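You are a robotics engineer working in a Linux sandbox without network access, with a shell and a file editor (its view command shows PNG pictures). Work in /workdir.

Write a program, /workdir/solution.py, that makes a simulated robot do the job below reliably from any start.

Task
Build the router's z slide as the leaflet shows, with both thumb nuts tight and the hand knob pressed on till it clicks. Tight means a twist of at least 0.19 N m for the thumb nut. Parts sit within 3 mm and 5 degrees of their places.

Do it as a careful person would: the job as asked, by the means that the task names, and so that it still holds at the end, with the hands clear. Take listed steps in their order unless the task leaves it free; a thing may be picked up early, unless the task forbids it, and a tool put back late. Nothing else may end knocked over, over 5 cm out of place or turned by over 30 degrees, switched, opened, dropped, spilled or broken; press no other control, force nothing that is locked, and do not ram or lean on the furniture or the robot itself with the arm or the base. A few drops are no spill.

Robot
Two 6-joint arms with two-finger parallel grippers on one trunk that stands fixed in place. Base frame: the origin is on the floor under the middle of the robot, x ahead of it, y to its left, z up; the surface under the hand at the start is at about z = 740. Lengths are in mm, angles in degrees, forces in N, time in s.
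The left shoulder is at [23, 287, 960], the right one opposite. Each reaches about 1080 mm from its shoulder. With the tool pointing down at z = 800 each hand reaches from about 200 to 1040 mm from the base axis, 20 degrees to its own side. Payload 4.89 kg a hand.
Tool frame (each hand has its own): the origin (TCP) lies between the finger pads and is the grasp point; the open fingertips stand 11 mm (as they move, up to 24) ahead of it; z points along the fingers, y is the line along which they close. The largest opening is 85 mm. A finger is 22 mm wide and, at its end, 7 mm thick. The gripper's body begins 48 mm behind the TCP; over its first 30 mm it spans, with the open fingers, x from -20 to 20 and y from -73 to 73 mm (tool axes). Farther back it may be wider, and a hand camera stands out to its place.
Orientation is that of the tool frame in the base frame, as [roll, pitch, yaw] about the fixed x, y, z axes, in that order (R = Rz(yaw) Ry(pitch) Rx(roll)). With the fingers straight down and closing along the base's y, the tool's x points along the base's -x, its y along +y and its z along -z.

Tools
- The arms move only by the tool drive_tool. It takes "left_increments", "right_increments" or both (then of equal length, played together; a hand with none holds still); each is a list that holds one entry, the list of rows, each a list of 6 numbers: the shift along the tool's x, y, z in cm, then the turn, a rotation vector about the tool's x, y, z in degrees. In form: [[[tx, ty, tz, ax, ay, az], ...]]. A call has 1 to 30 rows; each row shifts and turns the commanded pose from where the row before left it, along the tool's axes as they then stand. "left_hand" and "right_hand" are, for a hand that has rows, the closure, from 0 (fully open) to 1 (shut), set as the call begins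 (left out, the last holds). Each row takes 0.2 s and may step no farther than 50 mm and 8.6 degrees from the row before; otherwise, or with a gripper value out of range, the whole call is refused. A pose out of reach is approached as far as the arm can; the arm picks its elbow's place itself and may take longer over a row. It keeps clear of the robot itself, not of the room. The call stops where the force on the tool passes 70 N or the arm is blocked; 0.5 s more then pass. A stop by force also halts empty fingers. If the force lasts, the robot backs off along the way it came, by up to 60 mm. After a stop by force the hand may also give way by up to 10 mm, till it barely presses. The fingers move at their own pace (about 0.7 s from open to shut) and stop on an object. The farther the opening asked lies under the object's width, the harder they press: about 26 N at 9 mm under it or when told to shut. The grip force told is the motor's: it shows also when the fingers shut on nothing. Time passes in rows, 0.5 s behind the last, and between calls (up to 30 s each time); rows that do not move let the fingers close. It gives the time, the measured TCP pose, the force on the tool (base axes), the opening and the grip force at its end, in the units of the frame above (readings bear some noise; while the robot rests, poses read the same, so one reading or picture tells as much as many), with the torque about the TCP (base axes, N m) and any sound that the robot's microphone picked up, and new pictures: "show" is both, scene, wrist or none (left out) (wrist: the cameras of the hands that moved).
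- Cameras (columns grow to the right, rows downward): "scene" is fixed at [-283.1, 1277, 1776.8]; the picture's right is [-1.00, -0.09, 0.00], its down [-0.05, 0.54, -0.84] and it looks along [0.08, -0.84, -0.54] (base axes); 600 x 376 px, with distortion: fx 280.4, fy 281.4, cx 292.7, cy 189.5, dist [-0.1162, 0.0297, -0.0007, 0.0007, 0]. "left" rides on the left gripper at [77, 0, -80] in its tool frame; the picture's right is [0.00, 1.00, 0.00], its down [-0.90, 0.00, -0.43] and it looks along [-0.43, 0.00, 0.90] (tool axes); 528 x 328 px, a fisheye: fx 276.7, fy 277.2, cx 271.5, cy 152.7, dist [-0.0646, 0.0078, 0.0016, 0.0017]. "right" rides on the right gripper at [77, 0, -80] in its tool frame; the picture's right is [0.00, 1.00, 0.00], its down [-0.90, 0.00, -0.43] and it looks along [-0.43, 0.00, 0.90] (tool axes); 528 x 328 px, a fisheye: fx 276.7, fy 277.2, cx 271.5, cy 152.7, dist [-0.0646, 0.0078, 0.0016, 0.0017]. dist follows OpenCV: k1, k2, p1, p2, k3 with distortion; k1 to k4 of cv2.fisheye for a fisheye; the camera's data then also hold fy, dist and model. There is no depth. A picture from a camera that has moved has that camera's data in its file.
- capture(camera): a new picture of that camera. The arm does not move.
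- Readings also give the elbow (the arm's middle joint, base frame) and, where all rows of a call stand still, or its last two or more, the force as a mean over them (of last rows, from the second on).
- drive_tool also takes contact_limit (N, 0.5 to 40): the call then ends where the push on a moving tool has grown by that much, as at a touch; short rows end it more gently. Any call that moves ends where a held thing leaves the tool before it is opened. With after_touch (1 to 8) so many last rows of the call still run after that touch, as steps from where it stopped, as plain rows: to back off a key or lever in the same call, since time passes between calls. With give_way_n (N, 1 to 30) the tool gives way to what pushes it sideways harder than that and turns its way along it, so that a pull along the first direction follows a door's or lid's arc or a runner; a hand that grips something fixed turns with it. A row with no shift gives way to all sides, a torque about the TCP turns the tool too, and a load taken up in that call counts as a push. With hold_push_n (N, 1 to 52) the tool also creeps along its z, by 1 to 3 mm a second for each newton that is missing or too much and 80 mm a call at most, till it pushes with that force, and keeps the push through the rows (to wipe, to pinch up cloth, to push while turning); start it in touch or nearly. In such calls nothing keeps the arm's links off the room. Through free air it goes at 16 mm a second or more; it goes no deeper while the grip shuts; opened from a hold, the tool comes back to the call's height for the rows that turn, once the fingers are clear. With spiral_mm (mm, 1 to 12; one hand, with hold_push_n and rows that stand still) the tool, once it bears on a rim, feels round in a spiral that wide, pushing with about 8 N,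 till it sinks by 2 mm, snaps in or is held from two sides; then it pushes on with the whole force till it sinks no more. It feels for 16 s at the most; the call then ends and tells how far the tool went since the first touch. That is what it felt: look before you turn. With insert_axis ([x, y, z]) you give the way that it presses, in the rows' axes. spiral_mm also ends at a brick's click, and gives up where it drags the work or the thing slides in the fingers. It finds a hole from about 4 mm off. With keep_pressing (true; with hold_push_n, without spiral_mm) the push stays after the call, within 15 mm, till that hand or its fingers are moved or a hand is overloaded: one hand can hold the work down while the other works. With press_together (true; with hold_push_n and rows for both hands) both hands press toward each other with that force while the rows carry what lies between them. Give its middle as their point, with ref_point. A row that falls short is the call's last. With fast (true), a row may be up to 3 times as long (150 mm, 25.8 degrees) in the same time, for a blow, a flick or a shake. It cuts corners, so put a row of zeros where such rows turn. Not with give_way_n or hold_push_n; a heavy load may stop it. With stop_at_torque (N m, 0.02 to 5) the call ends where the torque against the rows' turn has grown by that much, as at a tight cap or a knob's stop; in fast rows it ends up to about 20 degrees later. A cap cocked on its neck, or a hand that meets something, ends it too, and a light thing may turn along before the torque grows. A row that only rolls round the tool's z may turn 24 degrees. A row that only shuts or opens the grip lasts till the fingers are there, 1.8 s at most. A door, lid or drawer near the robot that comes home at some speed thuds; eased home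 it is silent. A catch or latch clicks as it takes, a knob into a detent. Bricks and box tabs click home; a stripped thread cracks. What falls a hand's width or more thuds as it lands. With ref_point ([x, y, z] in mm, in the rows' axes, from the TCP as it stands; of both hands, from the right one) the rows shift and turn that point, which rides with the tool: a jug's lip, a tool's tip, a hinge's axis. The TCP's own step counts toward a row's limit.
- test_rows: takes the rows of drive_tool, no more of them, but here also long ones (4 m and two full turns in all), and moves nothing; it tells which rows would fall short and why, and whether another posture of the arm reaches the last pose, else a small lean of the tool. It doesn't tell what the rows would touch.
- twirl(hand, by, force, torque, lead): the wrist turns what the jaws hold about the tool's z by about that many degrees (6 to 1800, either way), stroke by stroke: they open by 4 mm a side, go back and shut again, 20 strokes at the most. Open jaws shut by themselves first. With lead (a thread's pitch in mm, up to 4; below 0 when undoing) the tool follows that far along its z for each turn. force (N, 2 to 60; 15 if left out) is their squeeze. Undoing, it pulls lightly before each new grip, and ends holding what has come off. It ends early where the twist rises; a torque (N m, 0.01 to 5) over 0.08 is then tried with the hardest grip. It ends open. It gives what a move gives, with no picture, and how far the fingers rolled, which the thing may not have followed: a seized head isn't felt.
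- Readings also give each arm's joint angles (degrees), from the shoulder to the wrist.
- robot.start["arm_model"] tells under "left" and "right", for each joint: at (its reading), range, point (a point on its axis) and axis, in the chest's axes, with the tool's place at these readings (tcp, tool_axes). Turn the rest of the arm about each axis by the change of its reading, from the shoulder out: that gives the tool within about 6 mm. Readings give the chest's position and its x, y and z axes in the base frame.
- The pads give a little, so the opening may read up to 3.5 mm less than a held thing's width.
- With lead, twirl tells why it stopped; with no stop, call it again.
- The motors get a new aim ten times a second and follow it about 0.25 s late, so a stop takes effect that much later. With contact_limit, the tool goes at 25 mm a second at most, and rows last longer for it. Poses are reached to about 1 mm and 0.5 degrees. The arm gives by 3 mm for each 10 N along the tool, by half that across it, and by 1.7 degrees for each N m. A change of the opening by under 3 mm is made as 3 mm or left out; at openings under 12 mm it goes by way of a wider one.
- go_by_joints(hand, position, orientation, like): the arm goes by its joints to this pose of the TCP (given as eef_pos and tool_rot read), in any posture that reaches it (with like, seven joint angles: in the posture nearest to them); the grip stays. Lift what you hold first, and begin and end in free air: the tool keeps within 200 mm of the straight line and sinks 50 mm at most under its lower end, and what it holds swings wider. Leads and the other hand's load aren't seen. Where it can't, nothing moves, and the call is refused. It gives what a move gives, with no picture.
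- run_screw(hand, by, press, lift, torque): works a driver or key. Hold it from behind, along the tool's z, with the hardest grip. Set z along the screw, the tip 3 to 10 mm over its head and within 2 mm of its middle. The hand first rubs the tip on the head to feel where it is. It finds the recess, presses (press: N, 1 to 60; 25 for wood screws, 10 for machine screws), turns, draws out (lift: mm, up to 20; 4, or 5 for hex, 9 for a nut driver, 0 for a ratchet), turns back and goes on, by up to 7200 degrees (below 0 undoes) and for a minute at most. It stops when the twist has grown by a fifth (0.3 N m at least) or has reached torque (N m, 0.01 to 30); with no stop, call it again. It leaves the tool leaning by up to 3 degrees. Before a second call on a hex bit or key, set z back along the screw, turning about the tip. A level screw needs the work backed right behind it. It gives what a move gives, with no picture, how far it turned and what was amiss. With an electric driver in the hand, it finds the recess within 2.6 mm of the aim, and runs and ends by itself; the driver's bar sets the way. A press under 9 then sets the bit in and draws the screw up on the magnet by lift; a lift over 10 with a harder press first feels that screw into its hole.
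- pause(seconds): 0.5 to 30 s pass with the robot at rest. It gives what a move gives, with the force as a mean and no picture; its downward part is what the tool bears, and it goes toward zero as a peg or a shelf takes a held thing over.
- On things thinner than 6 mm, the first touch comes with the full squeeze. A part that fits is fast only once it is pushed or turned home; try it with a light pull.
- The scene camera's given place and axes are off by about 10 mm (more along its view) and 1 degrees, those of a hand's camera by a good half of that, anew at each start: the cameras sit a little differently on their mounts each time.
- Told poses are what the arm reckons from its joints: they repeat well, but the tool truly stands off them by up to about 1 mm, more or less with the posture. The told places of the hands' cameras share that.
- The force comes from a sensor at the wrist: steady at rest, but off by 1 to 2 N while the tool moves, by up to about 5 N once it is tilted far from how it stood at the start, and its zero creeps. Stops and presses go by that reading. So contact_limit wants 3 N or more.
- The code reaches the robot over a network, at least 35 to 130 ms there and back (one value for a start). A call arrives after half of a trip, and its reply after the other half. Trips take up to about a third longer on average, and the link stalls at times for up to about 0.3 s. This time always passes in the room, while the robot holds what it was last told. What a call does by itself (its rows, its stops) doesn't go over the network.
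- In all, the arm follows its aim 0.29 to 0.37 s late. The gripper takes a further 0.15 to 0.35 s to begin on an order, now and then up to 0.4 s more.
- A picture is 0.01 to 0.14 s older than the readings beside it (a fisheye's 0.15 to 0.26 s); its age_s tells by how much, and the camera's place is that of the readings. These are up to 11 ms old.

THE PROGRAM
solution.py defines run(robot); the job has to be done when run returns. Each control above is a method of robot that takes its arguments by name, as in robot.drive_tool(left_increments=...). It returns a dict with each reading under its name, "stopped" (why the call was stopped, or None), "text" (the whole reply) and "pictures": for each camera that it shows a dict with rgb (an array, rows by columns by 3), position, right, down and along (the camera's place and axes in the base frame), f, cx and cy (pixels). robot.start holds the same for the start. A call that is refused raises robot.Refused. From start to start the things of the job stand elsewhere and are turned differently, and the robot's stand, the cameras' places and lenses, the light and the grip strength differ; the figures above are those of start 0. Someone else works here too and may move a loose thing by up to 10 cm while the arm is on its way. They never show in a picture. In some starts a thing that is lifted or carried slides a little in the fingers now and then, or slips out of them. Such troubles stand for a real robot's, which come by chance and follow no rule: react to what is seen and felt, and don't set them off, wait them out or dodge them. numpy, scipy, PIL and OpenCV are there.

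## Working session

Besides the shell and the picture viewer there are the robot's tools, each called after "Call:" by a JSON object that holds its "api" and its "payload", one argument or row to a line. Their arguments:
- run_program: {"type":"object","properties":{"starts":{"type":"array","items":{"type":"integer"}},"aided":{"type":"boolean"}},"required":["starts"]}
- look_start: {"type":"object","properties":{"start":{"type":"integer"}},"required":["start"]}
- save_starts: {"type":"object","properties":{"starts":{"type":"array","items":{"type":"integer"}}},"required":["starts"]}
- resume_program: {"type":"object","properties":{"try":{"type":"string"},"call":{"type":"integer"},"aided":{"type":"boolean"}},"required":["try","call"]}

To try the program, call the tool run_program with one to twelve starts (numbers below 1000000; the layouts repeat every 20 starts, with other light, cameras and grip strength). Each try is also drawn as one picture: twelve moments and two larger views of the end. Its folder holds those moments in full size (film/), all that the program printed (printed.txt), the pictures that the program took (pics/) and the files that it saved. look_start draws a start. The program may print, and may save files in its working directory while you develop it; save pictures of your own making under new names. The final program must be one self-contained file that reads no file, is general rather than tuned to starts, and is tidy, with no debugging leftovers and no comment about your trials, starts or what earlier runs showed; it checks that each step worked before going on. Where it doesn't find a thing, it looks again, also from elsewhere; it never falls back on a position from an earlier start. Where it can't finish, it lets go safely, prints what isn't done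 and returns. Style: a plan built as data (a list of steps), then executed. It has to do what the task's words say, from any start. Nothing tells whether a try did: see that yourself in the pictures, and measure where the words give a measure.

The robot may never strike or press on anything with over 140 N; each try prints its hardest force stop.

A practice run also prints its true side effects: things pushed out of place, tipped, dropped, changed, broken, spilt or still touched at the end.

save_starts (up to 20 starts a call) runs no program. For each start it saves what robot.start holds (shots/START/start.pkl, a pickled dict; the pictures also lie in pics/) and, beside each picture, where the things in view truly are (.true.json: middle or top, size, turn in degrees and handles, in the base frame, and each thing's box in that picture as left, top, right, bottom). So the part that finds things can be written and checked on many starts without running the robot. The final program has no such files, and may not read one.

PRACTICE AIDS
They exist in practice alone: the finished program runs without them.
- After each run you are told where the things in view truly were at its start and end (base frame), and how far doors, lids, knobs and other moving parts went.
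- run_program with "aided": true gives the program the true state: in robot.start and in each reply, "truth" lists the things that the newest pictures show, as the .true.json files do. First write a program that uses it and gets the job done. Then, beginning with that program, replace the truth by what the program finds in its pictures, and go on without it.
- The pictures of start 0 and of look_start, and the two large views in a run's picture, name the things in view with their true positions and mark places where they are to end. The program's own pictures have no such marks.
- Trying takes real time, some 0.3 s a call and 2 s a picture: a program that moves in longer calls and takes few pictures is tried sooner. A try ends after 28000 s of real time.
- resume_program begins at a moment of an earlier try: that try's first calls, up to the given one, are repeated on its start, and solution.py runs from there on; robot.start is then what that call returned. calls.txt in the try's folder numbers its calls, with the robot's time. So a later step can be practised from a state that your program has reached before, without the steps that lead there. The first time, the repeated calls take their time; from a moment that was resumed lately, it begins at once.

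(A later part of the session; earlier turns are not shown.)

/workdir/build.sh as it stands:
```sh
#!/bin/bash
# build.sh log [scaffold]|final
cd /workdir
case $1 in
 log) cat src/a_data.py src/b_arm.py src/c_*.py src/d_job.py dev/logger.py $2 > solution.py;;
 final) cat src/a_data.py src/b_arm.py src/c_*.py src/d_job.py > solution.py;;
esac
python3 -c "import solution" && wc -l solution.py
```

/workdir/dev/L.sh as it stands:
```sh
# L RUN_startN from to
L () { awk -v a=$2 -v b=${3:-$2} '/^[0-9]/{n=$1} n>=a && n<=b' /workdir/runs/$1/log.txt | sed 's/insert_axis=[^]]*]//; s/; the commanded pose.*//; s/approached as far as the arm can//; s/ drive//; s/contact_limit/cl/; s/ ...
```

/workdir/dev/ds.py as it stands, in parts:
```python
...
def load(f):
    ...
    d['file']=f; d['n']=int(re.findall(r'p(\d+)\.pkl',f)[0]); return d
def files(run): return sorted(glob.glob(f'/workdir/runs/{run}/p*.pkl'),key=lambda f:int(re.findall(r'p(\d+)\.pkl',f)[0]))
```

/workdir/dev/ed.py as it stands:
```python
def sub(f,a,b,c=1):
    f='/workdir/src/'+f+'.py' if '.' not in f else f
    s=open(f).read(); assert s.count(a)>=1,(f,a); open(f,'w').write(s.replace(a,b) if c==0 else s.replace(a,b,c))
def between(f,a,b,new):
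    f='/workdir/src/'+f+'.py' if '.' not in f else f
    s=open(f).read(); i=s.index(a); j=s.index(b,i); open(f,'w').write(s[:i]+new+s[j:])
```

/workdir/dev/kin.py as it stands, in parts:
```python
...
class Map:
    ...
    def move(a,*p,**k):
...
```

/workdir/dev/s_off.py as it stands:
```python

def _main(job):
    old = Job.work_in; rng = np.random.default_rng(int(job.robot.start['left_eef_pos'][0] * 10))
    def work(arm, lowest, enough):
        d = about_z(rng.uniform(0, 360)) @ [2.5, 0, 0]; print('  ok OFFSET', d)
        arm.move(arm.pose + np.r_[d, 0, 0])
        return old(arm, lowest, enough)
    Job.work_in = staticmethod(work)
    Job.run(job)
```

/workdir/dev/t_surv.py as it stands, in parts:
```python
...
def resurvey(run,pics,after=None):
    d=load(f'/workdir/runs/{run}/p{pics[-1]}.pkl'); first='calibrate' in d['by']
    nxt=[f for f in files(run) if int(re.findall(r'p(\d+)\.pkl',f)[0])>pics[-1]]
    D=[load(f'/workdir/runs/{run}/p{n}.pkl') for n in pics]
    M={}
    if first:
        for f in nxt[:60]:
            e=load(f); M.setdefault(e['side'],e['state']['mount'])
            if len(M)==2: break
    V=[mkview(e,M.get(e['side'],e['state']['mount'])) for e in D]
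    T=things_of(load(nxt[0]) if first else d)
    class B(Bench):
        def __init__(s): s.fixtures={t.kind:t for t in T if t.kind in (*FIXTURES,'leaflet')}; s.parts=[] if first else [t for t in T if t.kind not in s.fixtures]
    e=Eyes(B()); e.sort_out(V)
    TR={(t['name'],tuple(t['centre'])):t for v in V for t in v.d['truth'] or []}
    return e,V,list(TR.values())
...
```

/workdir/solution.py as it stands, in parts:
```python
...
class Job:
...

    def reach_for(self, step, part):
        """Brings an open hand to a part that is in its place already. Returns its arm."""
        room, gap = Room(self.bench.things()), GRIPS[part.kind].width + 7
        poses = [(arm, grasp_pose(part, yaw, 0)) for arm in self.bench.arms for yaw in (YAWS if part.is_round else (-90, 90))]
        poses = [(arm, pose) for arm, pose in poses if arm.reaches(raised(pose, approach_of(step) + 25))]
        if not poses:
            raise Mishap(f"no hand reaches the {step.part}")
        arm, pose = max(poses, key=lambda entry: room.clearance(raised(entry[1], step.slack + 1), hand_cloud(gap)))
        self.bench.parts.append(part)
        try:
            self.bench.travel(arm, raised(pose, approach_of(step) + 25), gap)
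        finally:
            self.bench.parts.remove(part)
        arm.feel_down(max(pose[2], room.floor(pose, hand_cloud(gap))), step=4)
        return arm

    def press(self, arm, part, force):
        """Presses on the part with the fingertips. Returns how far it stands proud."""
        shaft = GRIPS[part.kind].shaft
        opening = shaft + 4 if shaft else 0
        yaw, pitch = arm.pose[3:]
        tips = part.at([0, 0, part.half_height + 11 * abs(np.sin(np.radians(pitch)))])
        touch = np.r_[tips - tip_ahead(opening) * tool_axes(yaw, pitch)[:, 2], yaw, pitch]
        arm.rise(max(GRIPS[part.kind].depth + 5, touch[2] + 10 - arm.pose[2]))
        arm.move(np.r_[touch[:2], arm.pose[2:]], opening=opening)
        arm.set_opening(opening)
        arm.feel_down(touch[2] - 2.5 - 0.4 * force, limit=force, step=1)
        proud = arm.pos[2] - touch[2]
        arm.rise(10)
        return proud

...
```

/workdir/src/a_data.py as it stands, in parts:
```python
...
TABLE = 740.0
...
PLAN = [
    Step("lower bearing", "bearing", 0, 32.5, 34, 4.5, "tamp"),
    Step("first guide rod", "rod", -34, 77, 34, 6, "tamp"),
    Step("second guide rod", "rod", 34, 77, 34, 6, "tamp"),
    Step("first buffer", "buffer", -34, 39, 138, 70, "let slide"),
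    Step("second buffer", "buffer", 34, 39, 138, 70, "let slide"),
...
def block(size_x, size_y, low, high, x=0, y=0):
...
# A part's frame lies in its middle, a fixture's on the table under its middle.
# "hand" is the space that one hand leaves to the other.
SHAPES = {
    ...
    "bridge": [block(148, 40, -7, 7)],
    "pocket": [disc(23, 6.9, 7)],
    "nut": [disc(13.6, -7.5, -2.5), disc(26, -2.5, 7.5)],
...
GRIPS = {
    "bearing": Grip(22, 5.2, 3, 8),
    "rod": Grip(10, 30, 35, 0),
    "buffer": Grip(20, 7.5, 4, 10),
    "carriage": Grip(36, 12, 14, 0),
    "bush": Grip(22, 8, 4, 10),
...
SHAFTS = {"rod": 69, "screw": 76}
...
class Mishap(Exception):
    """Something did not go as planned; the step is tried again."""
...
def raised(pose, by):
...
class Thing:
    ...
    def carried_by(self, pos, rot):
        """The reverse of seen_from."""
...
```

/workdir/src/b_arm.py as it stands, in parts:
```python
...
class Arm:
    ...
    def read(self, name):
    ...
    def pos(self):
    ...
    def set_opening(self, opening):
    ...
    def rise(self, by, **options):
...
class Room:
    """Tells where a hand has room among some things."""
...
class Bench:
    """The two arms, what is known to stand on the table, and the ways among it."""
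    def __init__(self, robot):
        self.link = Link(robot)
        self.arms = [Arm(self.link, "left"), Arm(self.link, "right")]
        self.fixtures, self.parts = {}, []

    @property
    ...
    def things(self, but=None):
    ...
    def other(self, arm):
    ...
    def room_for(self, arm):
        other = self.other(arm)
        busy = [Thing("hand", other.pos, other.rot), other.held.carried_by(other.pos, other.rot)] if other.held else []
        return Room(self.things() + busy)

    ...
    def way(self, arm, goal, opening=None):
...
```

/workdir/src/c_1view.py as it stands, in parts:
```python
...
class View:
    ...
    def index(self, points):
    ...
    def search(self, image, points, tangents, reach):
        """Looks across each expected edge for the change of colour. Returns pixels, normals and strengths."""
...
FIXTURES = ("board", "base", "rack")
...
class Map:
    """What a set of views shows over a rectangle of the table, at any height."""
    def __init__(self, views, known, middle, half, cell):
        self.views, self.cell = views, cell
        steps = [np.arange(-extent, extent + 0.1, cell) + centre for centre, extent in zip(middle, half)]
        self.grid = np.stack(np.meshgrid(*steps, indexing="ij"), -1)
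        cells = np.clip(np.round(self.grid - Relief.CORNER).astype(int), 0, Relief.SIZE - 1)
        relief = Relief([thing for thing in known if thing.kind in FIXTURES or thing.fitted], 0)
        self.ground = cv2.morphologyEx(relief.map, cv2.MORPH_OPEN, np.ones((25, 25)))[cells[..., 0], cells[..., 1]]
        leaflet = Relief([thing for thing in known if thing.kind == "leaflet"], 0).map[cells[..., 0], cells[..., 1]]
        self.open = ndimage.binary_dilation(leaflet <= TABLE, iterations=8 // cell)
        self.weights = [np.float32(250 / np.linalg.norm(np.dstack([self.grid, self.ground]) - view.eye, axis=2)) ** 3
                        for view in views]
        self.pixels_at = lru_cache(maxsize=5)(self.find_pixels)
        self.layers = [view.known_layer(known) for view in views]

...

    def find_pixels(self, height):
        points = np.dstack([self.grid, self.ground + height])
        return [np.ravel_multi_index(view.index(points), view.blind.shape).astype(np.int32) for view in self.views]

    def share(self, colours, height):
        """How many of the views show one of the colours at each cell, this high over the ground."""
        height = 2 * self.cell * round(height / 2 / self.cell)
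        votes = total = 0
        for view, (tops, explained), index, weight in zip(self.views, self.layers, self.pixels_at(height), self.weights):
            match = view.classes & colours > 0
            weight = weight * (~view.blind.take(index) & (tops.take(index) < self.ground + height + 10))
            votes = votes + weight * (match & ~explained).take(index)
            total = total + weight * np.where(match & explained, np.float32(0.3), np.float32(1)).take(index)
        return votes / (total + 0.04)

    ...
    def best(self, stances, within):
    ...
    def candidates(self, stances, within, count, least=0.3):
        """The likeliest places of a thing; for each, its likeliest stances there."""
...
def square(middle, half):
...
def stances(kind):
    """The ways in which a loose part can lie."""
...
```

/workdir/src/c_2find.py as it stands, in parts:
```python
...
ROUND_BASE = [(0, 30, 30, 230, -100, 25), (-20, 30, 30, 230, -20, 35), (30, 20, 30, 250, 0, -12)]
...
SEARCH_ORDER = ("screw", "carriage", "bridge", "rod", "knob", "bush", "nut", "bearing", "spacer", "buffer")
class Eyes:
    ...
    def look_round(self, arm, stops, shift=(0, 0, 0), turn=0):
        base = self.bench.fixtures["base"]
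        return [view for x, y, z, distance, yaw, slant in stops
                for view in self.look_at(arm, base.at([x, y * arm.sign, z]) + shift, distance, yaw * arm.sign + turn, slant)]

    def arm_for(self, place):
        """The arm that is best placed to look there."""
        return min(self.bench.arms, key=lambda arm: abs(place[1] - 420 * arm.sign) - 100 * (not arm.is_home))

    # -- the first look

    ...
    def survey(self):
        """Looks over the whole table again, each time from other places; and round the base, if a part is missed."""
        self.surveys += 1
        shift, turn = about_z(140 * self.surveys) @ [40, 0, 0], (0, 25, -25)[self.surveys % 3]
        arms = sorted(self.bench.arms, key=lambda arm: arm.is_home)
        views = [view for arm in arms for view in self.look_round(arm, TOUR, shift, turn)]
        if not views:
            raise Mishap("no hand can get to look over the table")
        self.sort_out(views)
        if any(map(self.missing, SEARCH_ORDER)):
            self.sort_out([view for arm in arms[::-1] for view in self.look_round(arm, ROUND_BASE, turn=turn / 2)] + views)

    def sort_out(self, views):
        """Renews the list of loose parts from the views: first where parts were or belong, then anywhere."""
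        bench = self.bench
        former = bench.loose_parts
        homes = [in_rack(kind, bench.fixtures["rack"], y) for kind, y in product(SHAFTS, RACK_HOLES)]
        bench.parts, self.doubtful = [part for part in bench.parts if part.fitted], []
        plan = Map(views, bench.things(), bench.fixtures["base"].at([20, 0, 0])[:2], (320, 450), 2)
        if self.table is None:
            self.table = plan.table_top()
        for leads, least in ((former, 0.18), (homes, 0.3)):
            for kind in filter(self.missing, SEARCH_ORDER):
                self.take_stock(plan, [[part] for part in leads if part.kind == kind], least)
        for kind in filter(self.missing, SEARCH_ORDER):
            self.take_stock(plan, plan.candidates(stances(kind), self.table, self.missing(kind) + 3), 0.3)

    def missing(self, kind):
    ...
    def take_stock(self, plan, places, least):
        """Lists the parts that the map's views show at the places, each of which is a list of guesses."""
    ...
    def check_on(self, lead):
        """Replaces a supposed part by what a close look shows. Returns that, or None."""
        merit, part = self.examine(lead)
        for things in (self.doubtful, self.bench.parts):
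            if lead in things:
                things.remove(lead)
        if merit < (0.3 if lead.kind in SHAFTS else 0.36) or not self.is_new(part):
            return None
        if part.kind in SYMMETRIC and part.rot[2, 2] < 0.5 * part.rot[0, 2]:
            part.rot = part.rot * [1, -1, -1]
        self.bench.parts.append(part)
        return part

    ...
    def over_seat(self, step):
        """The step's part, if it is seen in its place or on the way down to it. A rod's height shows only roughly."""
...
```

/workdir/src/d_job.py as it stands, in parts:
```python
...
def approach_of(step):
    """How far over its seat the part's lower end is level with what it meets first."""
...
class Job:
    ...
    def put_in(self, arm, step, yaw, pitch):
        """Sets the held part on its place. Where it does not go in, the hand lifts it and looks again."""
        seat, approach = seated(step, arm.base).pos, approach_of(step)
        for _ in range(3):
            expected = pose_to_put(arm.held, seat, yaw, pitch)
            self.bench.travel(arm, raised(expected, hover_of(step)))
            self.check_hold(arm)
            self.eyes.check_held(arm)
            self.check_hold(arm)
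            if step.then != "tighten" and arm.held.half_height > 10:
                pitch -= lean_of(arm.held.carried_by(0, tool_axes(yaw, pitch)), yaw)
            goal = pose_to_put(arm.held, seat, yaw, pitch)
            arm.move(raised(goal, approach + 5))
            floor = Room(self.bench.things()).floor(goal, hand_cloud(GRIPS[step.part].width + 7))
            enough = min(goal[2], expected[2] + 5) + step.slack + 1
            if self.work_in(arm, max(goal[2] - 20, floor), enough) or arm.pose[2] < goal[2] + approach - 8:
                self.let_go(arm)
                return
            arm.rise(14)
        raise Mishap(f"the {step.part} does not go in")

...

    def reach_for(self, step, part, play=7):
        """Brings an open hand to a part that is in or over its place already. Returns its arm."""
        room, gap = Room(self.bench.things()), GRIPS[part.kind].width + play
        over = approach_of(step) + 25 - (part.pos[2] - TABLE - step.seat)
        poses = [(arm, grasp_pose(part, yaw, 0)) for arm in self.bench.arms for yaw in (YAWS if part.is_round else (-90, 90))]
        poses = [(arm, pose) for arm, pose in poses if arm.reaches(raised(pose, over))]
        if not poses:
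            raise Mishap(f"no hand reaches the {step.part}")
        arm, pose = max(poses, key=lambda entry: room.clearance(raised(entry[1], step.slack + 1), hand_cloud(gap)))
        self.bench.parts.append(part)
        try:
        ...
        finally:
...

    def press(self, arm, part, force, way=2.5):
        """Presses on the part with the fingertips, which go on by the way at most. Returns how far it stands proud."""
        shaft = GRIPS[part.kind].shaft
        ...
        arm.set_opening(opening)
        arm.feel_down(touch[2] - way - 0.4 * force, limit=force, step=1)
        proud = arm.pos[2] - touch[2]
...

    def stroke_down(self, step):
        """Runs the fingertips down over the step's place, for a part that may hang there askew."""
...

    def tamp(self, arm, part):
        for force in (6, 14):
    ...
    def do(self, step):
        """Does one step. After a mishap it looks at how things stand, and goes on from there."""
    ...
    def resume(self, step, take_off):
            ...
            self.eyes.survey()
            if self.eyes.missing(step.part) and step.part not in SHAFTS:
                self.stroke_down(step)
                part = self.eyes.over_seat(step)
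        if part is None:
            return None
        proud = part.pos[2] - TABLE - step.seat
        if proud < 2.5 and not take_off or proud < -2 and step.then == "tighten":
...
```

```bash
cd /workdir; PYTHONPATH=dev python3 - <<'E'
from ed import *
sub('c_1view','''        self.pixels_at = lru_cache(maxsize=5)(self.find_pixels)
''','''        self.pixels = {}
''')
between('c_1view','''    def find_pixels(self, height):''','''    def share(self''','''    def pixels_at(self, height):
        """For each view, the pixel that shows each cell at this height. The last few heights are kept."""
        if height not in self.pixels:
            points = np.dstack([self.grid, self.ground + height])
            self.pixels = dict(list(self.pixels.items())[-4:])
            self.pixels[height] = [np.ravel_multi_index(view.index(points), view.blind.shape).astype(np.int32)
                                   for view in self.views]
        return self.pixels[height]

''')
E
cat > dev/mkres.py <<'E'
# mkres.py RUN CALL [steps] : writes /tmp/res.py, a scaffold that goes on from that call (as after a mishap)
import sys,glob,re,pickle,numpy as np
run,call=sys.argv[1],int(sys.argv[2]); n=int(sys.argv[3]) if len(sys.argv)>3 else 99
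F=sorted((int(re.findall(r'p(\d+)\.pkl',f)[0]),f) for f in glob.glob(f'/workdir/runs/{run}/p*.pkl'))
M={}; st=None
for k,f in [x for x in F if x[0]>call][:1]+[x for x in F if x[0]<=call][::-1]:
    d=pickle.load(open(f,'rb')); s=d['state']; st=st or s
    M.setdefault(d['side'],(s['mount'].tolist(),s['base'][0].tolist(),s['base'][1].tolist()))
    if len(M)==2: break
T=[(k,p.tolist(),r.tolist(),f) for k,p,r,f in st['things']]
open('/tmp/res.py','w').write(f'''

def _main(job):
    b = job.bench
    for a in b.arms:
        m, p, r = {M!r}[a.side]; a.mount = np.array(m); a.base = Thing('base', np.array(p), np.array(r))
    T = [Thing(k, np.array(p), np.array(r), f) for k, p, r, f in {T!r}]
    b.fixtures = {{t.kind: t for t in T if t.kind in (*FIXTURES, 'leaflet')}}; b.parts = [t for t in T if t.kind not in b.fixtures]
    i = [s.name for s in PLAN].index({st['step'][0]!r}); first = [1]; old = Job.bring
    def bring(s, step):
        if first: first.pop(); raise Mishap('resumed')
        return old(s, step)
    Job.bring = bring
    try:
        for step in PLAN[i:i + {n}]: job.do(step)
        print('The z slide is built.')
    except Mishap as m: print('Stopped', m)
''')
print(st['step'][0])
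E
python3 dev/mkres.py 022_start33 200 2; ./build.sh log /tmp/res.py
```

```text
first buffer
1913 solution.py
```

Call:
{"api": "resume_program", "payload": {
  "try": "022_start33",
  "call": 200,
  "aided": true
}}

```text
start 33: the program ran to its end; ended at 615 s after 60 calls; force stops 0; side effects: none; picture: runs/023_start33/film.png
truly, at the start (base frame, mm): ball bearing middle [764.0, -207.0, 752.0], turned -76.0 degrees; guide rod middle [795.0, 270.0, 809.0], turned -90.0 degrees; rubber buffer middle [602.0, 73.0, 745.0], turned -154.0 degrees; flanged bush middle [872.0, -256.0, 757.0], turned -12.0 degrees; ball bearing middle [790.0, -160.0, 760.0], turned -90.0 degrees; guide rod middle [795.0, 160.0, 809.0], turned -90.0 degrees; rubber buffer middle [653.0, -97.0, 745.0], turned -72.0 degrees; flanged bush middle [642.0, -216.0, 757.0], turned -21.0 degrees; carriage middle [910.0, 273.0, 754.0], turned 145.0 degrees; lead screw middle [795.0, 215.0, 816.0], turned -90.0 degrees; top bridge middle [646.0, 225.0, 747.0], turned 79.0 degrees; spacer middle [846.0, -212.0, 745.0], turned -160.0 degrees; thumb nut middle [670.0, -40.0, 748.0], turned 121.0 degrees; thumb nut middle [878.0, 34.0, 748.0], turned 136.0 degrees; hand knob middle [667.0, -268.0, 750.0], turned 86.0 degrees
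truly, at the end (base frame, mm): ball bearing middle [764.0, -207.0, 752.0], turned -76.0 degrees; guide rod middle [745.0, 34.0, 817.0], turned -165.0 degrees; rubber buffer middle [602.0, 73.0, 745.0], turned -154.0 degrees; flanged bush middle [872.0, -256.0, 757.0], turned -12.0 degrees; ball bearing middle [745.0, 0.0, 773.0], turned -106.0 degrees; guide rod middle [745.0, -34.0, 817.0], turned -11.0 degrees; rubber buffer middle [746.0, -41.0, 876.0], turned -167.0 degrees; flanged bush middle [642.0, -216.0, 757.0], turned -21.0 degrees; carriage middle [910.0, 273.0, 754.0], turned 145.0 degrees; lead screw middle [795.0, 215.0, 816.0], turned -90.0 degrees; top bridge middle [646.0, 225.0, 747.0], turned 79.0 degrees; spacer middle [846.0, -212.0, 745.0], turned -160.0 degrees; thumb nut middle [546.0, -39.0, 748.0], turned 121.0 degrees; thumb nut middle [878.0, 34.0, 748.0], turned 136.0 degrees; hand knob middle [667.0, -268.0, 750.0], turned 86.0 degrees; slide leaflet middle [1039.0, -19.0, 873.0], turned -98.0 degrees
truly, parts that move: flat box right lid wing turns from 90 (shut) to 0 (open) degrees: 0 at the start, 0 to 0 on the way, 0 at the end; flat box lid flap turns from 90 (shut) to 0 (open) degrees: 0 at the start, 0 to 0 on the way, 0 at the end
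 m = after(r, b, *a, **k)
                          ~~~~~^^^^^^^^^^^^^^^
TypeError: _spy.<locals>.<lambda>() got an unexpected keyword argument 'way'
```

```bash
cd /workdir; sed -i 's/lambda r, b, s, arm, part, f: f"{.ok . if abs(r) < 1.8/lambda r, b, s, arm, part, f, **k: f"{'"'ok '"' if abs(r) < 1.8/' dev/logger.py; grep -c '\*\*k: f"{' dev/logger.py; source dev/L.sh; W=200 L 023_start33 50 62 | grep -v "PIC" | head -24
```

```text
1
50 r d=[2,0,-10] t=586.3 p=[781,-18,930] r=[179,-14,-167] f=[0,0,-0] w=85.2 g=0.0 [buffer [746,-38,878] -155/41] 
51 r d=[405,-407,-34] t=592.6 p=[418,-469,1020] r=[-179,0,179] f=[0,0,-0] w=85.2 g=0.1 
52 l hand=0.53 d=[-358,172,88] t=599.1 p=[744,-34,930] r=[-179,0,7] f=[-0,0,-0] w=40.4 g=0.1 [buffer [746,-38,878] -155/41] 
53 l d=[0,-0,1] t=600.2 p=[744,-34,928] r=[180,0,7] f=[-0,0,0] w=40.4 g=0.1 [buffer [746,-38,878] -155/41] 
54 l cl=6.0 d=[0,-0,14] t=601.9 p=[745,-33,914] r=[180,0,7] f=[0,0,0] w=40.4 g=0.0 [buffer [746,-38,878] -155/41] 
55 l d=[0,0,-12] t=603.0 p=[745,-33,927] r=[180,0,7] f=[0,-0,-0] w=40.4 g=0.0 [buffer [746,-38,878] -155/41] 
56 l hand=0.84 d=[0,-0,0] t=604.7 p=[745,-33,927] r=[180,0,7] f=[-0,0,-0] w=14.4 g=0.1 [buffer [746,-38,878] -155/41] 
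57 l hand=0.84 d=[0,0,0] t=605.6 p=[745,-33,927] r=[180,0,7] f=[-0,0,-0] w=14.4 g=0.0 [buffer [746,-38,878] -155/41] 
58 l cl=6 d=[-0,-0,27] t=612.1 p=[744,-33,900] r=[180,0,7] f=[-0,-0,1] w=14.8 g=0.4 [buffer [747,-36,877] -166/57] 
59 l cl=6 d=[0,0,12] t=613.9 p=[745,-34,899] r=[180,0,7] f=[-0,-0,1] w=15.2 g=2.5 [buffer [747,-36,876] -166/59] row 6 (left hand): TOUCH
60 l d=[0,0,-10] t=615.0 p=[745,-33,909] r=[180,0,7] f=[-0,0,-0] w=14.4 g=0.0 [buffer [746,-41,876] -167/61] 
Traceback (most recent call last):
  File "solution.py", line 1892, in run
    globals()['_job'] = Job(log); globals().get('_main', Job.run)(_job)
                                  ~~~~~~~~~~~~~~~~~~~~~~~~~~~~~~~^^^^^^
  File "solution.py", line 1911, in _main
    for step in PLAN[i:i + 2]: job.do(step)
                               ~~~~~~^^^^^^
  File "solution.py", line 1853, in new
    r = old(*a, **k); m = after(r, b, *a, **k)
  File "solution.py", line 1733, in do
    arm = self.resume(step, take_off=misfits in (2, 4, 6))
  File "solution.py", line 1762, in resume
    self.stroke_down(step)
```

```bash
cd /workdir; cat > dev/slips.py <<'E'
import re,sys,glob,pickle,numpy as np
for d in sorted(sum((glob.glob('/workdir/runs/'+p+'*') for p in sys.argv[1:]),[])):
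    try: L=open(d+'/log.txt').read().split('\n')
    except: continue
    t0=None
    for i,l in enumerate(L):
        m=re.match(r'(\d+) . drive .*t=([\d.]+) p=(\[.*?\])',l)
        if l.startswith('STEP'): step=l[5:]
        if not m: continue
        if re.search(r'drive hand=(1.0|0.81) d=\[0.0,0.0,0.0',l): t0,p0=float(m[2]),np.array(eval(m[3]))
        if 'left the tool' in l:
            p=np.array(eval(m[3])); w=re.search(r'w=(\S+)',l)[1]
            nxt=next((x for x in L[i+1:i+140] if re.search(r'EXAM 0.[3-9]|SEAT 0.[4-9]',x)),'')
            print(d[-11:].replace('_start','/').lstrip('s/'),m[1],step,f'dt {float(m[2])-t0:.0f} gone {np.linalg.norm((p-p0)[:2]):.0f} at {p.round().astype(int).tolist()} w {w} ->',re.sub(r'\.\d(?=[ \]])','',' '.join(nxt.split()[1:]).split('err')[0]))
E
python3 dev/slips.py 016 019 020 021 022
```

```text
016/1 183 second buffer dt 0 gone 0 at [442, -274, 766] w 18.8 -> SEAT 0.54 dz -0 buffer [594 34 778] T0/0 
016/2 139 second guide rod dt 7 gone 272 at [609, 34, 925] w 0.0 -> 0.42 rod [603 -36 746] T90/90 
016/3 371 first buffer dt 12 gone 227 at [794, 20, 908] w 17.6 -> EXAM 0.66 buffer [601 131 745. ] T0/0 
016/3 420 first buffer dt 0 gone 0 at [602, 132, 766] w 25.9 -> 
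016/8 274 second buffer dt 3 gone 43 at [584, -205, 813] w 15.5 -> 0.65 dz -34 None
020/0 132 second guide rod dt 7 gone 273 at [708, 33, 925] w 0.0 -> EXAM 0.45 rod [726 -8 745. ] T90/98 
020/0 191 second guide rod dt 3 gone 72 at [664, -6, 808] w 0.0 -> 0.31 rod [723 -6 745] T90/98 
020/1 212 second buffer dt 0 gone 0 at [443, -275, 766] w 18.0 -> SEAT 0.52 dz -0 buffer [594 34 778] T0/0 
020/2 127 second guide rod dt 7 gone 270 at [611, 35, 926] w 0.0 -> EXAM 0.46 rod [524 87 745] T89/90 
020/2 321 carriage dt 4 gone 115 at [631, -11, 888] w 25.6 -> 0.59 dz -44 None
020/3 495 second thumb nut dt 2 gone 49 at [652, 146, 783] w 0.0 -> 0.72 dz -145 None
020/3 676 second thumb nut dt 3 gone 52 at [654, 146, 783] w 0.0 -> 0.66 dz -145 None
020/8 85 lower bearing dt 7 gone 167 at [743, 1, 825] w 0.0 -> 0.72 dz -13 None
021/0 457 upper bearing dt 1 gone 0 at [784, -200, 797] w 0.0 -> EXAM 0.69 bearing [ 789 -200 751] T0/0 
021/1 192 first buffer dt 1 gone 1 at [443, -274, 778] w 17.6 -> EXAM 0.78 buffer [493 57 745. ] T0/0 
021/1 241 first buffer dt 0 gone 0 at [494, 58, 766] w 18.4 -> SEAT 0.59 dz 0 buffer [593 -34 779. ] T0/0 
021/1 308 carriage dt 5 gone 112 at [567, 140, 909] w 0.0 -> EXAM 0.69 carriage [579 163 753] T0/0 
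021/1 557 first thumb nut dt 5 gone 155 at [576, -70, 935] w 0.0 -> EXAM 0.62 nut [ 520 -127 747] T180/180 
021/1 768 hand knob dt 6 gone 220 at [562, 4, 950] w 0.0 -> EXAM 0.48 knob [522 -9. 759. ] T90/90 
021/5 260 first bush dt 3 gone 48 at [795, -56, 885] w 0.0 -> EXAM 0.57 bush [854. -71 749] T83/83 
021/5 371 first bush dt 4 gone 21 at [548, 156, 804] w 0.0 -> EXAM 0.67 bush [612 258 757] T0/0 
022/25 96 first guide rod dt 6 gone 194 at [807, -32, 905] w 0.0 -> EXAM 0.58 rod [812 -9 801. ] T0/0 
022/33 422 first buffer dt 37 gone 224 at [742, -36, 830] w 19.6 -> SEAT 0.51 dz 19 buffer [745 -32 798] T0/7 
022/34 171 first buffer dt 21 gone 107 at [693, 61, 899] w 19.2 -> EXAM 0.73 buffer [596 22 745. ] T0/0 
022/35 251 second buffer dt 4 gone 99 at [759, -148, 794] w 15.9 -> EXAM 0.68 buffer [ 762 -194. 753. ] T0/0 
022/35 495 top bridge dt 3 gone 53 at [641, 181, 868] w 4.8 -> EXAM 0.80 bridge [619 188 746] T0/0 
022/37 245 second buffer dt 1 gone 0 at [765, -299, 781] w 18.1 -> EXAM 0.76 buffer [ 764 -299 745. ] T0/0 
022/39 166 first buffer dt 1 gone 1 at [751, -65, 811] w 16.5 -> EXAM 0.64 buffer [752 -66. 745. ] T0/0 
```

```bash
cd /workdir; PYTHONPATH=dev python3 - <<'E'
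from ed import *
between('d_job','''    def stroke_down(self, step):''','''    def tamp(self''','')
sub('d_job','''    def press(self, arm, part, force, way=2.5):
        """Presses on the part with the fingertips, which go on by the way at most. Returns how far it stands proud."""''','''    def press(self, arm, part, force):
        """Presses on the part with the fingertips. Returns how far it stands proud."""''')
sub('d_job','touch[2] - way - 0.4 * force','touch[2] - 2.5 - 0.4 * force')
sub('d_job','''            if self.eyes.missing(step.part) and step.part not in SHAFTS:
                self.stroke_down(step)
                part = self.eyes.over_seat(step)
        if part is None:
            return None
''','''            return None
''')
sub('d_job','''    def reach_for(self, step, part, play=7):
        """Brings an open hand to a part that is in or over its place already. Returns its arm."""
        room, gap = Room(self.bench.things()), GRIPS[part.kind].width + play
        over = approach_of(step) + 25 - (part.pos[2] - TABLE - step.seat)
''','''    def reach_for(self, step, part):
        """Brings an open hand to a part that is in its place already. Returns its arm."""
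        room, gap, over = Room(self.bench.things()), GRIPS[part.kind].width + 7, approach_of(step) + 25
''')
sub('d_job','''        for _ in range(3):
            expected = pose_to_put''','''        for _ in range(2):
            expected = pose_to_put''')
sub('d_job','arm.pose[2] < goal[2] + approach - 8:','arm.pose[2] < goal[2] + min(approach - 8, 0.8 * approach):')
between('c_2find','''        if any(map(self.missing, SEARCH_ORDER)):''','''    def sort_out(self''','''        if any(map(self.missing, SEARCH_ORDER)):
            self.search_base(arms[::-1], turn / 2, views)

    def search_base(self, arms, turn, views):
        """Looks for missed parts on the base, and at any height on what is built on it."""
        bench, base = self.bench, self.bench.fixtures["base"]
        bench.fixtures["heap"] = Thing("heap", base.pos, base.rot)
        close = [view for arm in arms for view in self.look_round(arm, ROUND_BASE, turn=turn)]
        del bench.fixtures["heap"]
        self.sort_out(close + views)
        for kind in filter(self.missing, SEARCH_ORDER):
            plan = Map(close + views, bench.things(), base.pos[:2], (140, 180), 2)
            plan.ground[:] = TABLE
            aloft = [Thing(kind, stance.pos + [0, 0, lift], stance.rot) for lift in range(12, 170, 8) for stance in stances(kind)[::3]]
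            self.take_stock(plan, plan.candidates(aloft, square(base.pos, [60, 100]), 2, least=0.2), 0.3)

''')
sub('a_data','''    "pocket": [''','''    "heap": [block(70, 170, 0, 185)],
    "pocket": [''')
E
cat > dev/s_drop.py <<'E'


def _main(job):
    """Practice only: lets go of parts on purpose, to try the recovery."""
    rng = np.random.default_rng(int(job.robot.start['left_eef_pos'][0] * 10) + _SEED); done = set(); old = Bench.travel
    def travel(s, arm, goal, opening=None):
        step = globals().get('_step')
        if arm.held and step and step[0] not in done and step[1] in _KINDS and sys._getframe(1).f_code.co_name == 'put_in':
            done.add(step[0])
            if rng.random() < _P:
                path = s.way(arm, goal)
                if rng.random() < _OVER:
                    old(s, arm, raised(goal, rng.uniform(5, 20)))
                    arm.move(arm.pose + np.r_[rng.normal(0, _SD, 2), 0, rng.normal(0, 5), rng.normal(0, 6)])
                else:
                    arm.rise(max(path[0, 2] - arm.pose[2], 0.1)); arm.move(*path[1:rng.integers(2, len(path))])
                    arm.move(arm.pose + [0, 0, 25, 0, rng.uniform(-35, 25)])
                arm.set_opening(arm.opening + 12); print('  DROP', arm.held.carried_by(arm.pos, arm.rot).pos.round())
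                raise Mishap('dropped on purpose')
        return old(s, arm, goal, opening)
    import sys
    Bench.travel = travel
    Job.run(job)
E
(cat dev/s_drop.py; echo "_SEED, _P, _OVER, _SD, _KINDS = 0, 1.0, 1.0, 5, ('carriage', 'bridge', 'buffer')") > /tmp/s.py; ./build.sh log /tmp/s.py; sed -n '/def candidates/,/^def square/p' src/c_1view.py
```

```text
1924 solution.py
    def candidates(self, stances, within, count, least=0.3):
        """The likeliest places of a thing; for each, its likeliest stances there."""
        scores = self.scores(stances, within)
        for _ in range(count):
            score, thing = self.placed(stances[0], scores.max(0))
            if score < least:
                return
            distance = np.linalg.norm(self.grid - thing.pos[:2], axis=2)
            near, best = distance < 20, {}
            for stance, layer in zip(stances, scores):
                found = self.placed(stance, layer * near)
                turn = heading(stance.rot[:, 2]) % 360 // 180 if 45 < stance.tilt < 135 else 0
                key = round(stance.tilt), round(stance.pos[2]), turn
                best[key] = max(best.get(key, found), found, key=lambda entry: entry[0])
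            yield [thing for other, thing in best.values() if other > 0.4 * score]
            scores[:, distance < max(np.ptp(thing.points[:, :2], axis=0).max() / 2, 16)] = 0


def square(middle, half):
```

```bash
cd /workdir; PYTHONPATH=dev python3 - <<'E'
from ed import *
sub('c_1view','''            yield [thing for other, thing in best.values() if other > 0.4 * score]''','''            yield [thing for other, thing in sorted(best.values(), key=lambda entry: -entry[0])[:7] if other > 0.4 * score]''')
sub('c_2find','''        bench.fixtures["heap"] = Thing("heap", base.pos, base.rot)
''','')
sub('c_2find','''        del bench.fixtures["heap"]
''','')
sub('b_arm','''        self.fixtures, self.parts = {}, []
''','''        self.fixtures, self.parts, self.unsure = {}, [], []
''')
sub('b_arm','Room(self.things() + busy)','Room(self.things() + self.unsure + busy)')
sub('d_job','''        part = self.eyes.over_seat(step)
        if part is None:
            self.eyes.survey()
            return None
''','''        base = self.bench.fixtures["base"]
        self.bench.unsure = [Thing("heap", base.pos, base.rot)]
        try:
            part = self.eyes.over_seat(step)
            if part is None:
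                return self.eyes.survey()
        finally:
            self.bench.unsure = []
''')
sub('a_data','''# "hand" is the space that one hand leaves to the other.''','''# "hand" is the space that one hand leaves to the other, "heap" that in which a part may have caught on the slide.''')
E
./build.sh log /tmp/s.py
```

```text
1926 solution.py
```

Call:
{"api": "run_program", "payload": {
  "starts": [42,44,46,47,52,56],
  "aided": true
}}

```text
start 42: the program ran to its end; ended at 2650 s after 1044 calls; force stops 0; side effects: none; picture: runs/024_start42/film.png
truly, at the start (base frame, mm): ball bearing middle [692.0, -210.0, 754.0], turned -80.0 degrees; guide rod middle [745.0, 270.0, 809.0], turned -90.0 degrees; rubber buffer middle [900.0, -281.0, 745.0], turned 44.0 degrees; flanged bush middle [785.0, -322.0, 757.0], turned -3.0 degrees; ball bearing middle [720.0, -155.0, 752.0], turned -91.0 degrees; guide rod middle [745.0, 160.0, 809.0], turned -90.0 degrees; rubber buffer middle [755.0, -73.0, 745.0], turned -89.0 degrees; flanged bush middle [781.0, -19.0, 757.0], turned -153.0 degrees; carriage middle [520.0, -30.0, 754.0], turned 169.0 degrees; lead screw middle [745.0, 215.0, 816.0], turned -90.0 degrees; top bridge middle [824.0, 124.0, 747.0], turned 89.0 degrees; spacer middle [614.0, -86.0, 745.0], turned -109.0 degrees; thumb nut middle [655.0, 112.0, 748.0], turned -126.0 degrees; thumb nut middle [820.0, -159.0, 748.0], turned 164.0 degrees; hand knob middle [528.0, -316.0, 750.0], turned 72.0 degrees
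truly, at the end (base frame, mm): ball bearing middle [695.0, 0.0, 878.0], turned -40.0 degrees; guide rod middle [695.0, 34.0, 817.0], turned -158.0 degrees; rubber buffer middle [696.0, -35.0, 779.0], turned 141.0 degrees; flanged bush middle [695.0, 34.0, 803.0], turned 72.0 degrees; guide rod middle [695.0, -34.0, 817.0], turned -155.0 degrees; flanged bush middle [695.0, -34.0, 803.0], turned -177.0 degrees; carriage middle [696.0, 0.0, 798.0], turned 90.0 degrees; lead screw middle [695.0, 0.0, 837.0], turned -91.0 degrees; top bridge middle [695.0, 0.0, 873.0], turned 90.0 degrees; spacer middle [696.0, 0.0, 887.0], turned -87.0 degrees; thumb nut middle [695.0, -62.0, 887.0], turned -156.0 degrees; thumb nut middle [695.0, 62.0, 887.0], turned -159.0 degrees; hand knob middle [695.0, 0.0, 902.0], turned 140.0 degrees; flat box lid flap middle [670.0, 570.0, 741.0], turned to 0.0 degrees (shut 90.0, open 0.0); flat box lid middle [670.0, 667.0, 741.0], turned to 0.0 degrees (shut 90.0, open 0.0)
truly, parts that move: flat box right lid wing turns from 90 (shut) to 0 (open) degrees: 0 at the start, 0 to 0 on the way, 0 at the end; flat box lid flap turns from 90 (shut) to 0 (open) degrees: 0 at the start, 0 to 0 on the way, 0 at the end; flat box lid turns from 90 (shut) to 0 (open) degrees: 0 at the start, 0 to 0 on the way, 0 at the end; flat box right back ear turns from 90 (shut) to 0 (open) degrees: 0 at the start, 0 to 0 on the way, 0 at the end; flat box left lid wing turns from 90 (shut) to 0 (open) degrees: 0 at the start, 0 to 0 on the way, 0 at the end

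start 44: the program ran to its end; ended at 2509 s after 1150 calls; force stops 0; side effects: none; picture: runs/024_start44/film.png
truly, at the start (base frame, mm): ball bearing middle [631.0, -27.0, 755.0], turned -78.0 degrees; guide rod middle [695.0, 420.0, 809.0], turned -90.0 degrees; rubber buffer middle [446.0, 101.0, 745.0], turned 130.0 degrees; flanged bush middle [544.0, 149.0, 757.0], turned -51.0 degrees; ball bearing middle [674.0, -28.0, 752.0], turned -94.0 degrees; guide rod middle [695.0, 310.0, 809.0], turned -90.0 degrees; rubber buffer middle [614.0, -192.0, 745.0], turned -14.0 degrees; flanged bush middle [444.0, -27.0, 757.0], turned -168.0 degrees; carriage middle [566.0, 273.0, 754.0], turned -129.0 degrees; lead screw middle [695.0, 365.0, 816.0], turned -90.0 degrees; top bridge middle [505.0, 470.0, 747.0], turned -57.0 degrees; spacer middle [449.0, 35.0, 745.0], turned 160.0 degrees; thumb nut middle [472.0, 174.0, 748.0], turned 161.0 degrees; thumb nut middle [496.0, -202.0, 748.0], turned 154.0 degrees; hand knob middle [722.0, 53.0, 750.0], turned 123.0 degrees
truly, at the end (base frame, mm): guide rod middle [644.0, 183.0, 817.0], turned -145.0 degrees; flanged bush middle [645.0, 116.0, 803.0], turned 8.0 degrees; ball bearing middle [674.0, -28.0, 752.0], turned -94.0 degrees; guide rod middle [645.0, 116.0, 817.0], turned -146.0 degrees; rubber buffer middle [645.0, 115.0, 779.0], turned 86.0 degrees; flanged bush middle [645.0, 184.0, 803.0], turned -93.0 degrees; carriage middle [645.0, 149.0, 798.0], turned -90.0 degrees; lead screw middle [645.0, 150.0, 837.0], turned -92.0 degrees; top bridge middle [806.0, 171.0, 747.0], turned -123.0 degrees; spacer middle [449.0, 35.0, 745.0], turned 160.0 degrees; thumb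 nut middle [414.0, 196.0, 748.0], turned -175.0 degrees; thumb nut middle [496.0, -202.0, 748.0], turned 154.0 degrees; hand knob middle [515.0, -91.0, 750.0], turned 108.0 degrees; motor terminal middle [620.0, -599.0, 761.0], turned -90.0 degrees; motor terminal middle [620.0, -645.0, 761.0], turned -90.0 degrees; processor module middle [675.0, -615.0, 758.0], turned -90.0 degrees
truly, parts that move: flat box lid flap turns from 90 (shut) to 0 (open) degrees: 0 at the start, 0 to 0 on the way, 0 at the end; flat box right lid wing turns from 90 (shut) to 0 (open) degrees: 0 at the start, 0 to 0 on the way, 0 at the end; flat box lid turns from 90 (shut) to 0 (open) degrees: 0 at the start, 0 to 0 on the way, 0 at the end

start 46: the program ran to its end; ended at 4392 s after 2119 calls; force stops 0; side effects: slide buffer on the floor; picture: runs/024_start46/film.png
truly, at the start (base frame, mm): ball bearing middle [593.0, -106.0, 752.0], turned -85.0 degrees; guide rod middle [645.0, 370.0, 809.0], turned -90.0 degrees; rubber buffer middle [481.0, 185.0, 745.0], turned 121.0 degrees; flanged bush middle [485.0, -190.0, 757.0], turned -150.0 degrees; ball bearing middle [640.0, -60.0, 760.0], turned -90.0 degrees; guide rod middle [645.0, 260.0, 809.0], turned -90.0 degrees; rubber buffer middle [705.0, 191.0, 745.0], turned -148.0 degrees; flanged bush middle [442.0, -13.0, 757.0], turned -132.0 degrees; carriage middle [691.0, 85.0, 754.0], turned -139.0 degrees; lead screw middle [645.0, 315.0, 816.0], turned -90.0 degrees; top bridge middle [556.0, 447.0, 747.0], turned 166.0 degrees; spacer middle [697.0, -46.0, 745.0], turned 37.0 degrees; thumb nut middle [481.0, -242.0, 748.0], turned -167.0 degrees; thumb nut middle [621.0, -236.0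, 748.0], turned -32.0 degrees; hand knob middle [442.0, 50.0, 750.0], turned -79.0 degrees; slide leaflet middle [858.0, 195.0, 873.0], turned -92.0 degrees
truly, at the end (base frame, mm): ball bearing middle [593.0, -106.0, 752.0], turned -85.0 degrees; guide rod middle [595.0, 134.0, 817.0], turned -22.0 degrees; flanged bush middle [485.0, -190.0, 757.0], turned -150.0 degrees; ball bearing middle [595.0, 100.0, 773.0], turned -41.0 degrees; guide rod middle [595.0, 66.0, 817.0], turned -157.0 degrees; rubber buffer middle [595.0, 66.0, 779.0], turned 142.0 degrees; flanged bush middle [442.0, -13.0, 757.0], turned -132.0 degrees; carriage middle [691.0, 85.0, 754.0], turned -139.0 degrees; lead screw middle [645.0, 315.0, 816.0], turned -90.0 degrees; top bridge middle [556.0, 447.0, 747.0], turned 166.0 degrees; spacer middle [697.0, -46.0, 745.0], turned 37.0 degrees; thumb nut middle [481.0, -242.0, 748.0], turned -167.0 degrees; thumb nut middle [621.0, -236.0, 748.0], turned -32.0 degrees; hand knob middle [442.0, 50.0, 750.0], turned -79.0 degrees; motor terminal middle [570.0, -649.0, 761.0], turned -90.0 degrees; motor terminal middle [570.0, -695.0, 761.0], turned -90.0 degrees
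truly, parts that move: flat box lid flap turns from 90 (shut) to 0 (open) degrees: 0 at the start, 0 to 0 on the way, 0 at the end; flat box right lid wing turns from 90 (shut) to 0 (open) degrees: 0 at the start, 0 to 0 on the way, 0 at the end; flat box left lid wing turns from 90 (shut) to 0 (open) degrees: 0 at the start, 0 to 0 on the way, 0 at the end; flat box lid turns from 90 (shut) to 0 (open) degrees: 0 at the start, 0 to 0 on the way, 0 at the end

start 47: the program ran to its end; ended at 3457 s after 1674 calls; force stops 0; side effects: none; picture: runs/024_start47/film.png
truly, at the start (base frame, mm): ball bearing middle [732.0, -100.0, 752.0], turned -79.0 degrees; guide rod middle [745.0, 370.0, 809.0], turned -90.0 degrees; rubber buffer middle [476.0, -37.0, 745.0], turned -12.0 degrees; flanged bush middle [823.0, 16.0, 757.0], turned 179.0 degrees; ball bearing middle [688.0, -111.0, 755.0], turned -83.0 degrees; guide rod middle [745.0, 260.0, 809.0], turned -90.0 degrees; rubber buffer middle [594.0, -241.0, 745.0], turned 141.0 degrees; flanged bush middle [760.0, 43.0, 757.0], turned -35.0 degrees; carriage middle [843.0, 376.0, 754.0], turned -37.0 degrees; lead screw middle [745.0, 315.0, 816.0], turned -90.0 degrees; top bridge middle [560.0, 30.0, 747.0], turned 107.0 degrees; spacer middle [781.0, -16.0, 745.0], turned 168.0 degrees; thumb nut middle [645.0, 224.0, 748.0], turned -173.0 degrees; thumb nut middle [524.0, -175.0, 748.0], turned 19.0 degrees; hand knob middle [519.0, -95.0, 750.0], turned -128.0 degrees; flat box lid flap middle [670.0, 670.0, 741.0], turned to 0.0 degrees (shut 90.0, open 0.0)
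truly, at the end (base frame, mm): ball bearing middle [695.0, 100.0, 773.0], turned -74.0 degrees; guide rod middle [695.0, 134.0, 817.0], turned -158.0 degrees; rubber buffer middle [695.0, 66.0, 779.0], turned -96.0 degrees; flanged bush middle [823.0, 16.0, 757.0], turned 179.0 degrees; ball bearing middle [688.0, -111.0, 755.0], turned -83.0 degrees; guide rod middle [695.0, 66.0, 817.0], turned -151.0 degrees; rubber buffer middle [752.0, 67.0, 750.0], turned 85.0 degrees; flanged bush middle [760.0, 43.0, 757.0], turned -35.0 degrees; carriage middle [843.0, 376.0, 754.0], turned -37.0 degrees; lead screw middle [745.0, 315.0, 816.0], turned -90.0 degrees; top bridge middle [560.0, 30.0, 747.0], turned 107.0 degrees; spacer middle [781.0, -16.0, 745.0], turned 168.0 degrees; thumb nut middle [645.0, 224.0, 748.0], turned -173.0 degrees; thumb nut middle [524.0, -175.0, 748.0], turned 19.0 degrees; hand knob middle [519.0, -95.0, 750.0], turned -128.0 degrees; flat box lid flap middle [670.0, 670.0, 741.0], turned to 0.0 degrees (shut 90.0, open 0.0)
truly, parts that move: flat box lid flap turns from 90 (shut) to 0 (open) degrees: 0 at the start, 0 to 0 on the way, 0 at the end; flat box left lid wing turns from 90 (shut) to 0 (open) degrees: 0 at the start, 0 to 0 on the way, 0 at the end; flat box right lid wing turns from 90 (shut) to 0 (open) degrees: 0 at the start, 0 to 0 on the way, 0 at the end; flat box lid turns from 90 (shut) to 0 (open) degrees: 0 at the start, 0 to 0 on the way, 0 at the end

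start 52: the program ran to its end; ended at 3752 s after 1770 calls; force stops 0; side effects: none; picture: runs/024_start52/film.png
truly, at the start (base frame, mm): ball bearing middle [582.0, -198.0, 752.0], turned -86.0 degrees; guide rod middle [645.0, 270.0, 809.0], turned -90.0 degrees; rubber buffer middle [763.0, -78.0, 745.0], turned -88.0 degrees; flanged bush middle [678.0, 64.0, 757.0], turned 40.0 degrees; ball bearing middle [630.0, -196.0, 752.0], turned -81.0 degrees; guide rod middle [645.0, 160.0, 809.0], turned -90.0 degrees; rubber buffer middle [494.0, -142.0, 745.0], turned -121.0 degrees; flanged bush middle [821.0, -295.0, 757.0], turned -161.0 degrees; carriage middle [425.0, 304.0, 754.0], turned 72.0 degrees; lead screw middle [645.0, 215.0, 816.0], turned -90.0 degrees; top bridge middle [573.0, 380.0, 747.0], turned 41.0 degrees; spacer middle [468.0, 12.0, 745.0], turned 116.0 degrees; thumb nut middle [391.0, 68.0, 748.0], turned 133.0 degrees; thumb nut middle [387.0, -242.0, 748.0], turned 52.0 degrees; hand knob middle [514.0, 109.0, 750.0], turned -120.0 degrees; flat box lid flap middle [570.0, 570.0, 741.0], turned to 0.0 degrees (shut 90.0, open 0.0)
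truly, at the end (base frame, mm): guide rod middle [595.0, 33.0, 817.0], turned -157.0 degrees; flanged bush middle [595.0, -35.0, 804.0], turned -12.0 degrees; ball bearing middle [630.0, -196.0, 752.0], turned -81.0 degrees; guide rod middle [595.0, -35.0, 817.0], turned -167.0 degrees; flanged bush middle [595.0, 33.0, 803.0], turned -85.0 degrees; carriage middle [595.0, -1.0, 798.0], turned 90.0 degrees; lead screw middle [595.0, 0.0, 837.0], turned -77.0 degrees; top bridge middle [597.0, 0.0, 823.0], turned -155.0 degrees; spacer middle [468.0, 12.0, 745.0], turned 116.0 degrees; thumb nut middle [391.0, 68.0, 748.0], turned 133.0 degrees; thumb nut middle [387.0, -242.0, 748.0], turned 52.0 degrees; hand knob middle [514.0, 109.0, 750.0], turned -120.0 degrees; flat box lid flap middle [570.0, 570.0, 741.0], turned to 0.0 degrees (shut 90.0, open 0.0); flat box right lid wing middle [468.0, 664.0, 741.0], turned to 0.0 degrees (shut 90.0, open 0.0); flat box lid middle [570.0, 667.0, 741.0], turned to 0.0 degrees (shut 90.0, open 0.0); motor terminal middle [570.0, -749.0, 761.0], turned -90.0 degrees
truly, parts that move: flat box lid flap turns from 90 (shut) to 0 (open) degrees: 0 at the start, 0 to 0 on the way, 0 at the end; flat box right lid wing turns from 90 (shut) to 0 (open) degrees: 0 at the start, 0 to 0 on the way, 0 at the end; flat box lid turns from 90 (shut) to 0 (open) degrees: 0 at the start, 0 to 0 on the way, 0 at the end; flat box left lid wing turns from 90 (shut) to 0 (open) degrees: 0 at the start, 0 to 0 on the way, 0 at the end; flat box right back ear turns from 90 (shut) to 0 (open) degrees: 0 at the start, 0 to 0 on the way, 0 at the end; flat box back wall turns from 90 (shut) to 0 (open) degrees: -0 at the start, -0 to -0 on the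 way, -0 at the end

start 56: the program ran to its end; ended at 4350 s after 2101 calls; force stops 0; side effects: slide buffer on the floor; picture: runs/024_start56/film.png
truly, at the start (base frame, mm): ball bearing middle [737.0, -205.0, 754.0], turned -75.0 degrees; guide rod middle [745.0, 270.0, 809.0], turned -90.0 degrees; rubber buffer middle [463.0, -142.0, 745.0], turned 12.0 degrees; flanged bush middle [528.0, -145.0, 757.0], turned 173.0 degrees; ball bearing middle [697.0, -162.0, 755.0], turned -91.0 degrees; guide rod middle [745.0, 160.0, 809.0], turned -90.0 degrees; rubber buffer middle [808.0, -133.0, 745.0], turned 134.0 degrees; flanged bush middle [572.0, -194.0, 757.0], turned -58.0 degrees; carriage middle [560.0, -12.0, 754.0], turned -102.0 degrees; lead screw middle [745.0, 215.0, 816.0], turned -90.0 degrees; top bridge middle [826.0, 173.0, 747.0], turned 99.0 degrees; spacer middle [807.0, -89.0, 745.0], turned -46.0 degrees; thumb nut middle [816.0, -31.0, 748.0], turned -133.0 degrees; thumb nut middle [607.0, -138.0, 748.0], turned 175.0 degrees; hand knob middle [522.0, -235.0, 750.0], turned 179.0 degrees
truly, at the end (base frame, mm): ball bearing middle [737.0, -205.0, 754.0], turned -75.0 degrees; guide rod middle [695.0, 34.0, 817.0], turned -23.0 degrees; flanged bush middle [528.0, -145.0, 757.0], turned 173.0 degrees; ball bearing middle [695.0, 0.0, 773.0], turned 44.0 degrees; guide rod middle [695.0, -34.0, 817.0], turned -157.0 degrees; rubber buffer middle [695.0, -34.0, 779.0], turned 82.0 degrees; flanged bush middle [572.0, -194.0, 757.0], turned -58.0 degrees; carriage middle [560.0, -12.0, 754.0], turned -102.0 degrees; lead screw middle [745.0, 215.0, 816.0], turned -90.0 degrees; top bridge middle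 [826.0, 173.0, 747.0], turned 99.0 degrees; spacer middle [807.0, -89.0, 745.0], turned -46.0 degrees; thumb nut middle [816.0, -31.0, 748.0], turned -133.0 degrees; thumb nut middle [607.0, -138.0, 748.0], turned 175.0 degrees; hand knob middle [522.0, -235.0, 750.0], turned 179.0 degrees; flat box right lid wing middle [568.0, 664.0, 741.0], turned to 0.0 degrees (shut 90.0, open 0.0); flat box lid flap middle [670.0, 570.0, 741.0], turned to 0.0 degrees (shut 90.0, open 0.0)
truly, parts that move: flat box right lid wing turns from 90 (shut) to 0 (open) degrees: 0 at the start, 0 to 0 on the way, 0 at the end; flat box lid flap turns from 90 (shut) to 0 (open) degrees: 0 at the start, 0 to 0 on the way, 0 at the end; flat box lid turns from 90 (shut) to 0 (open) degrees: 0 at the start, 0 to 0 on the way, 0 at the end; flat box left lid wing turns from 90 (shut) to 0 (open) degrees: 0 at the start, 0 to 0 on the way, 0 at the end; flat box right back ear turns from 90 (shut) to 0 (open) degrees: 0 at the start, 0 to 0 on the way, 0 at the end
```

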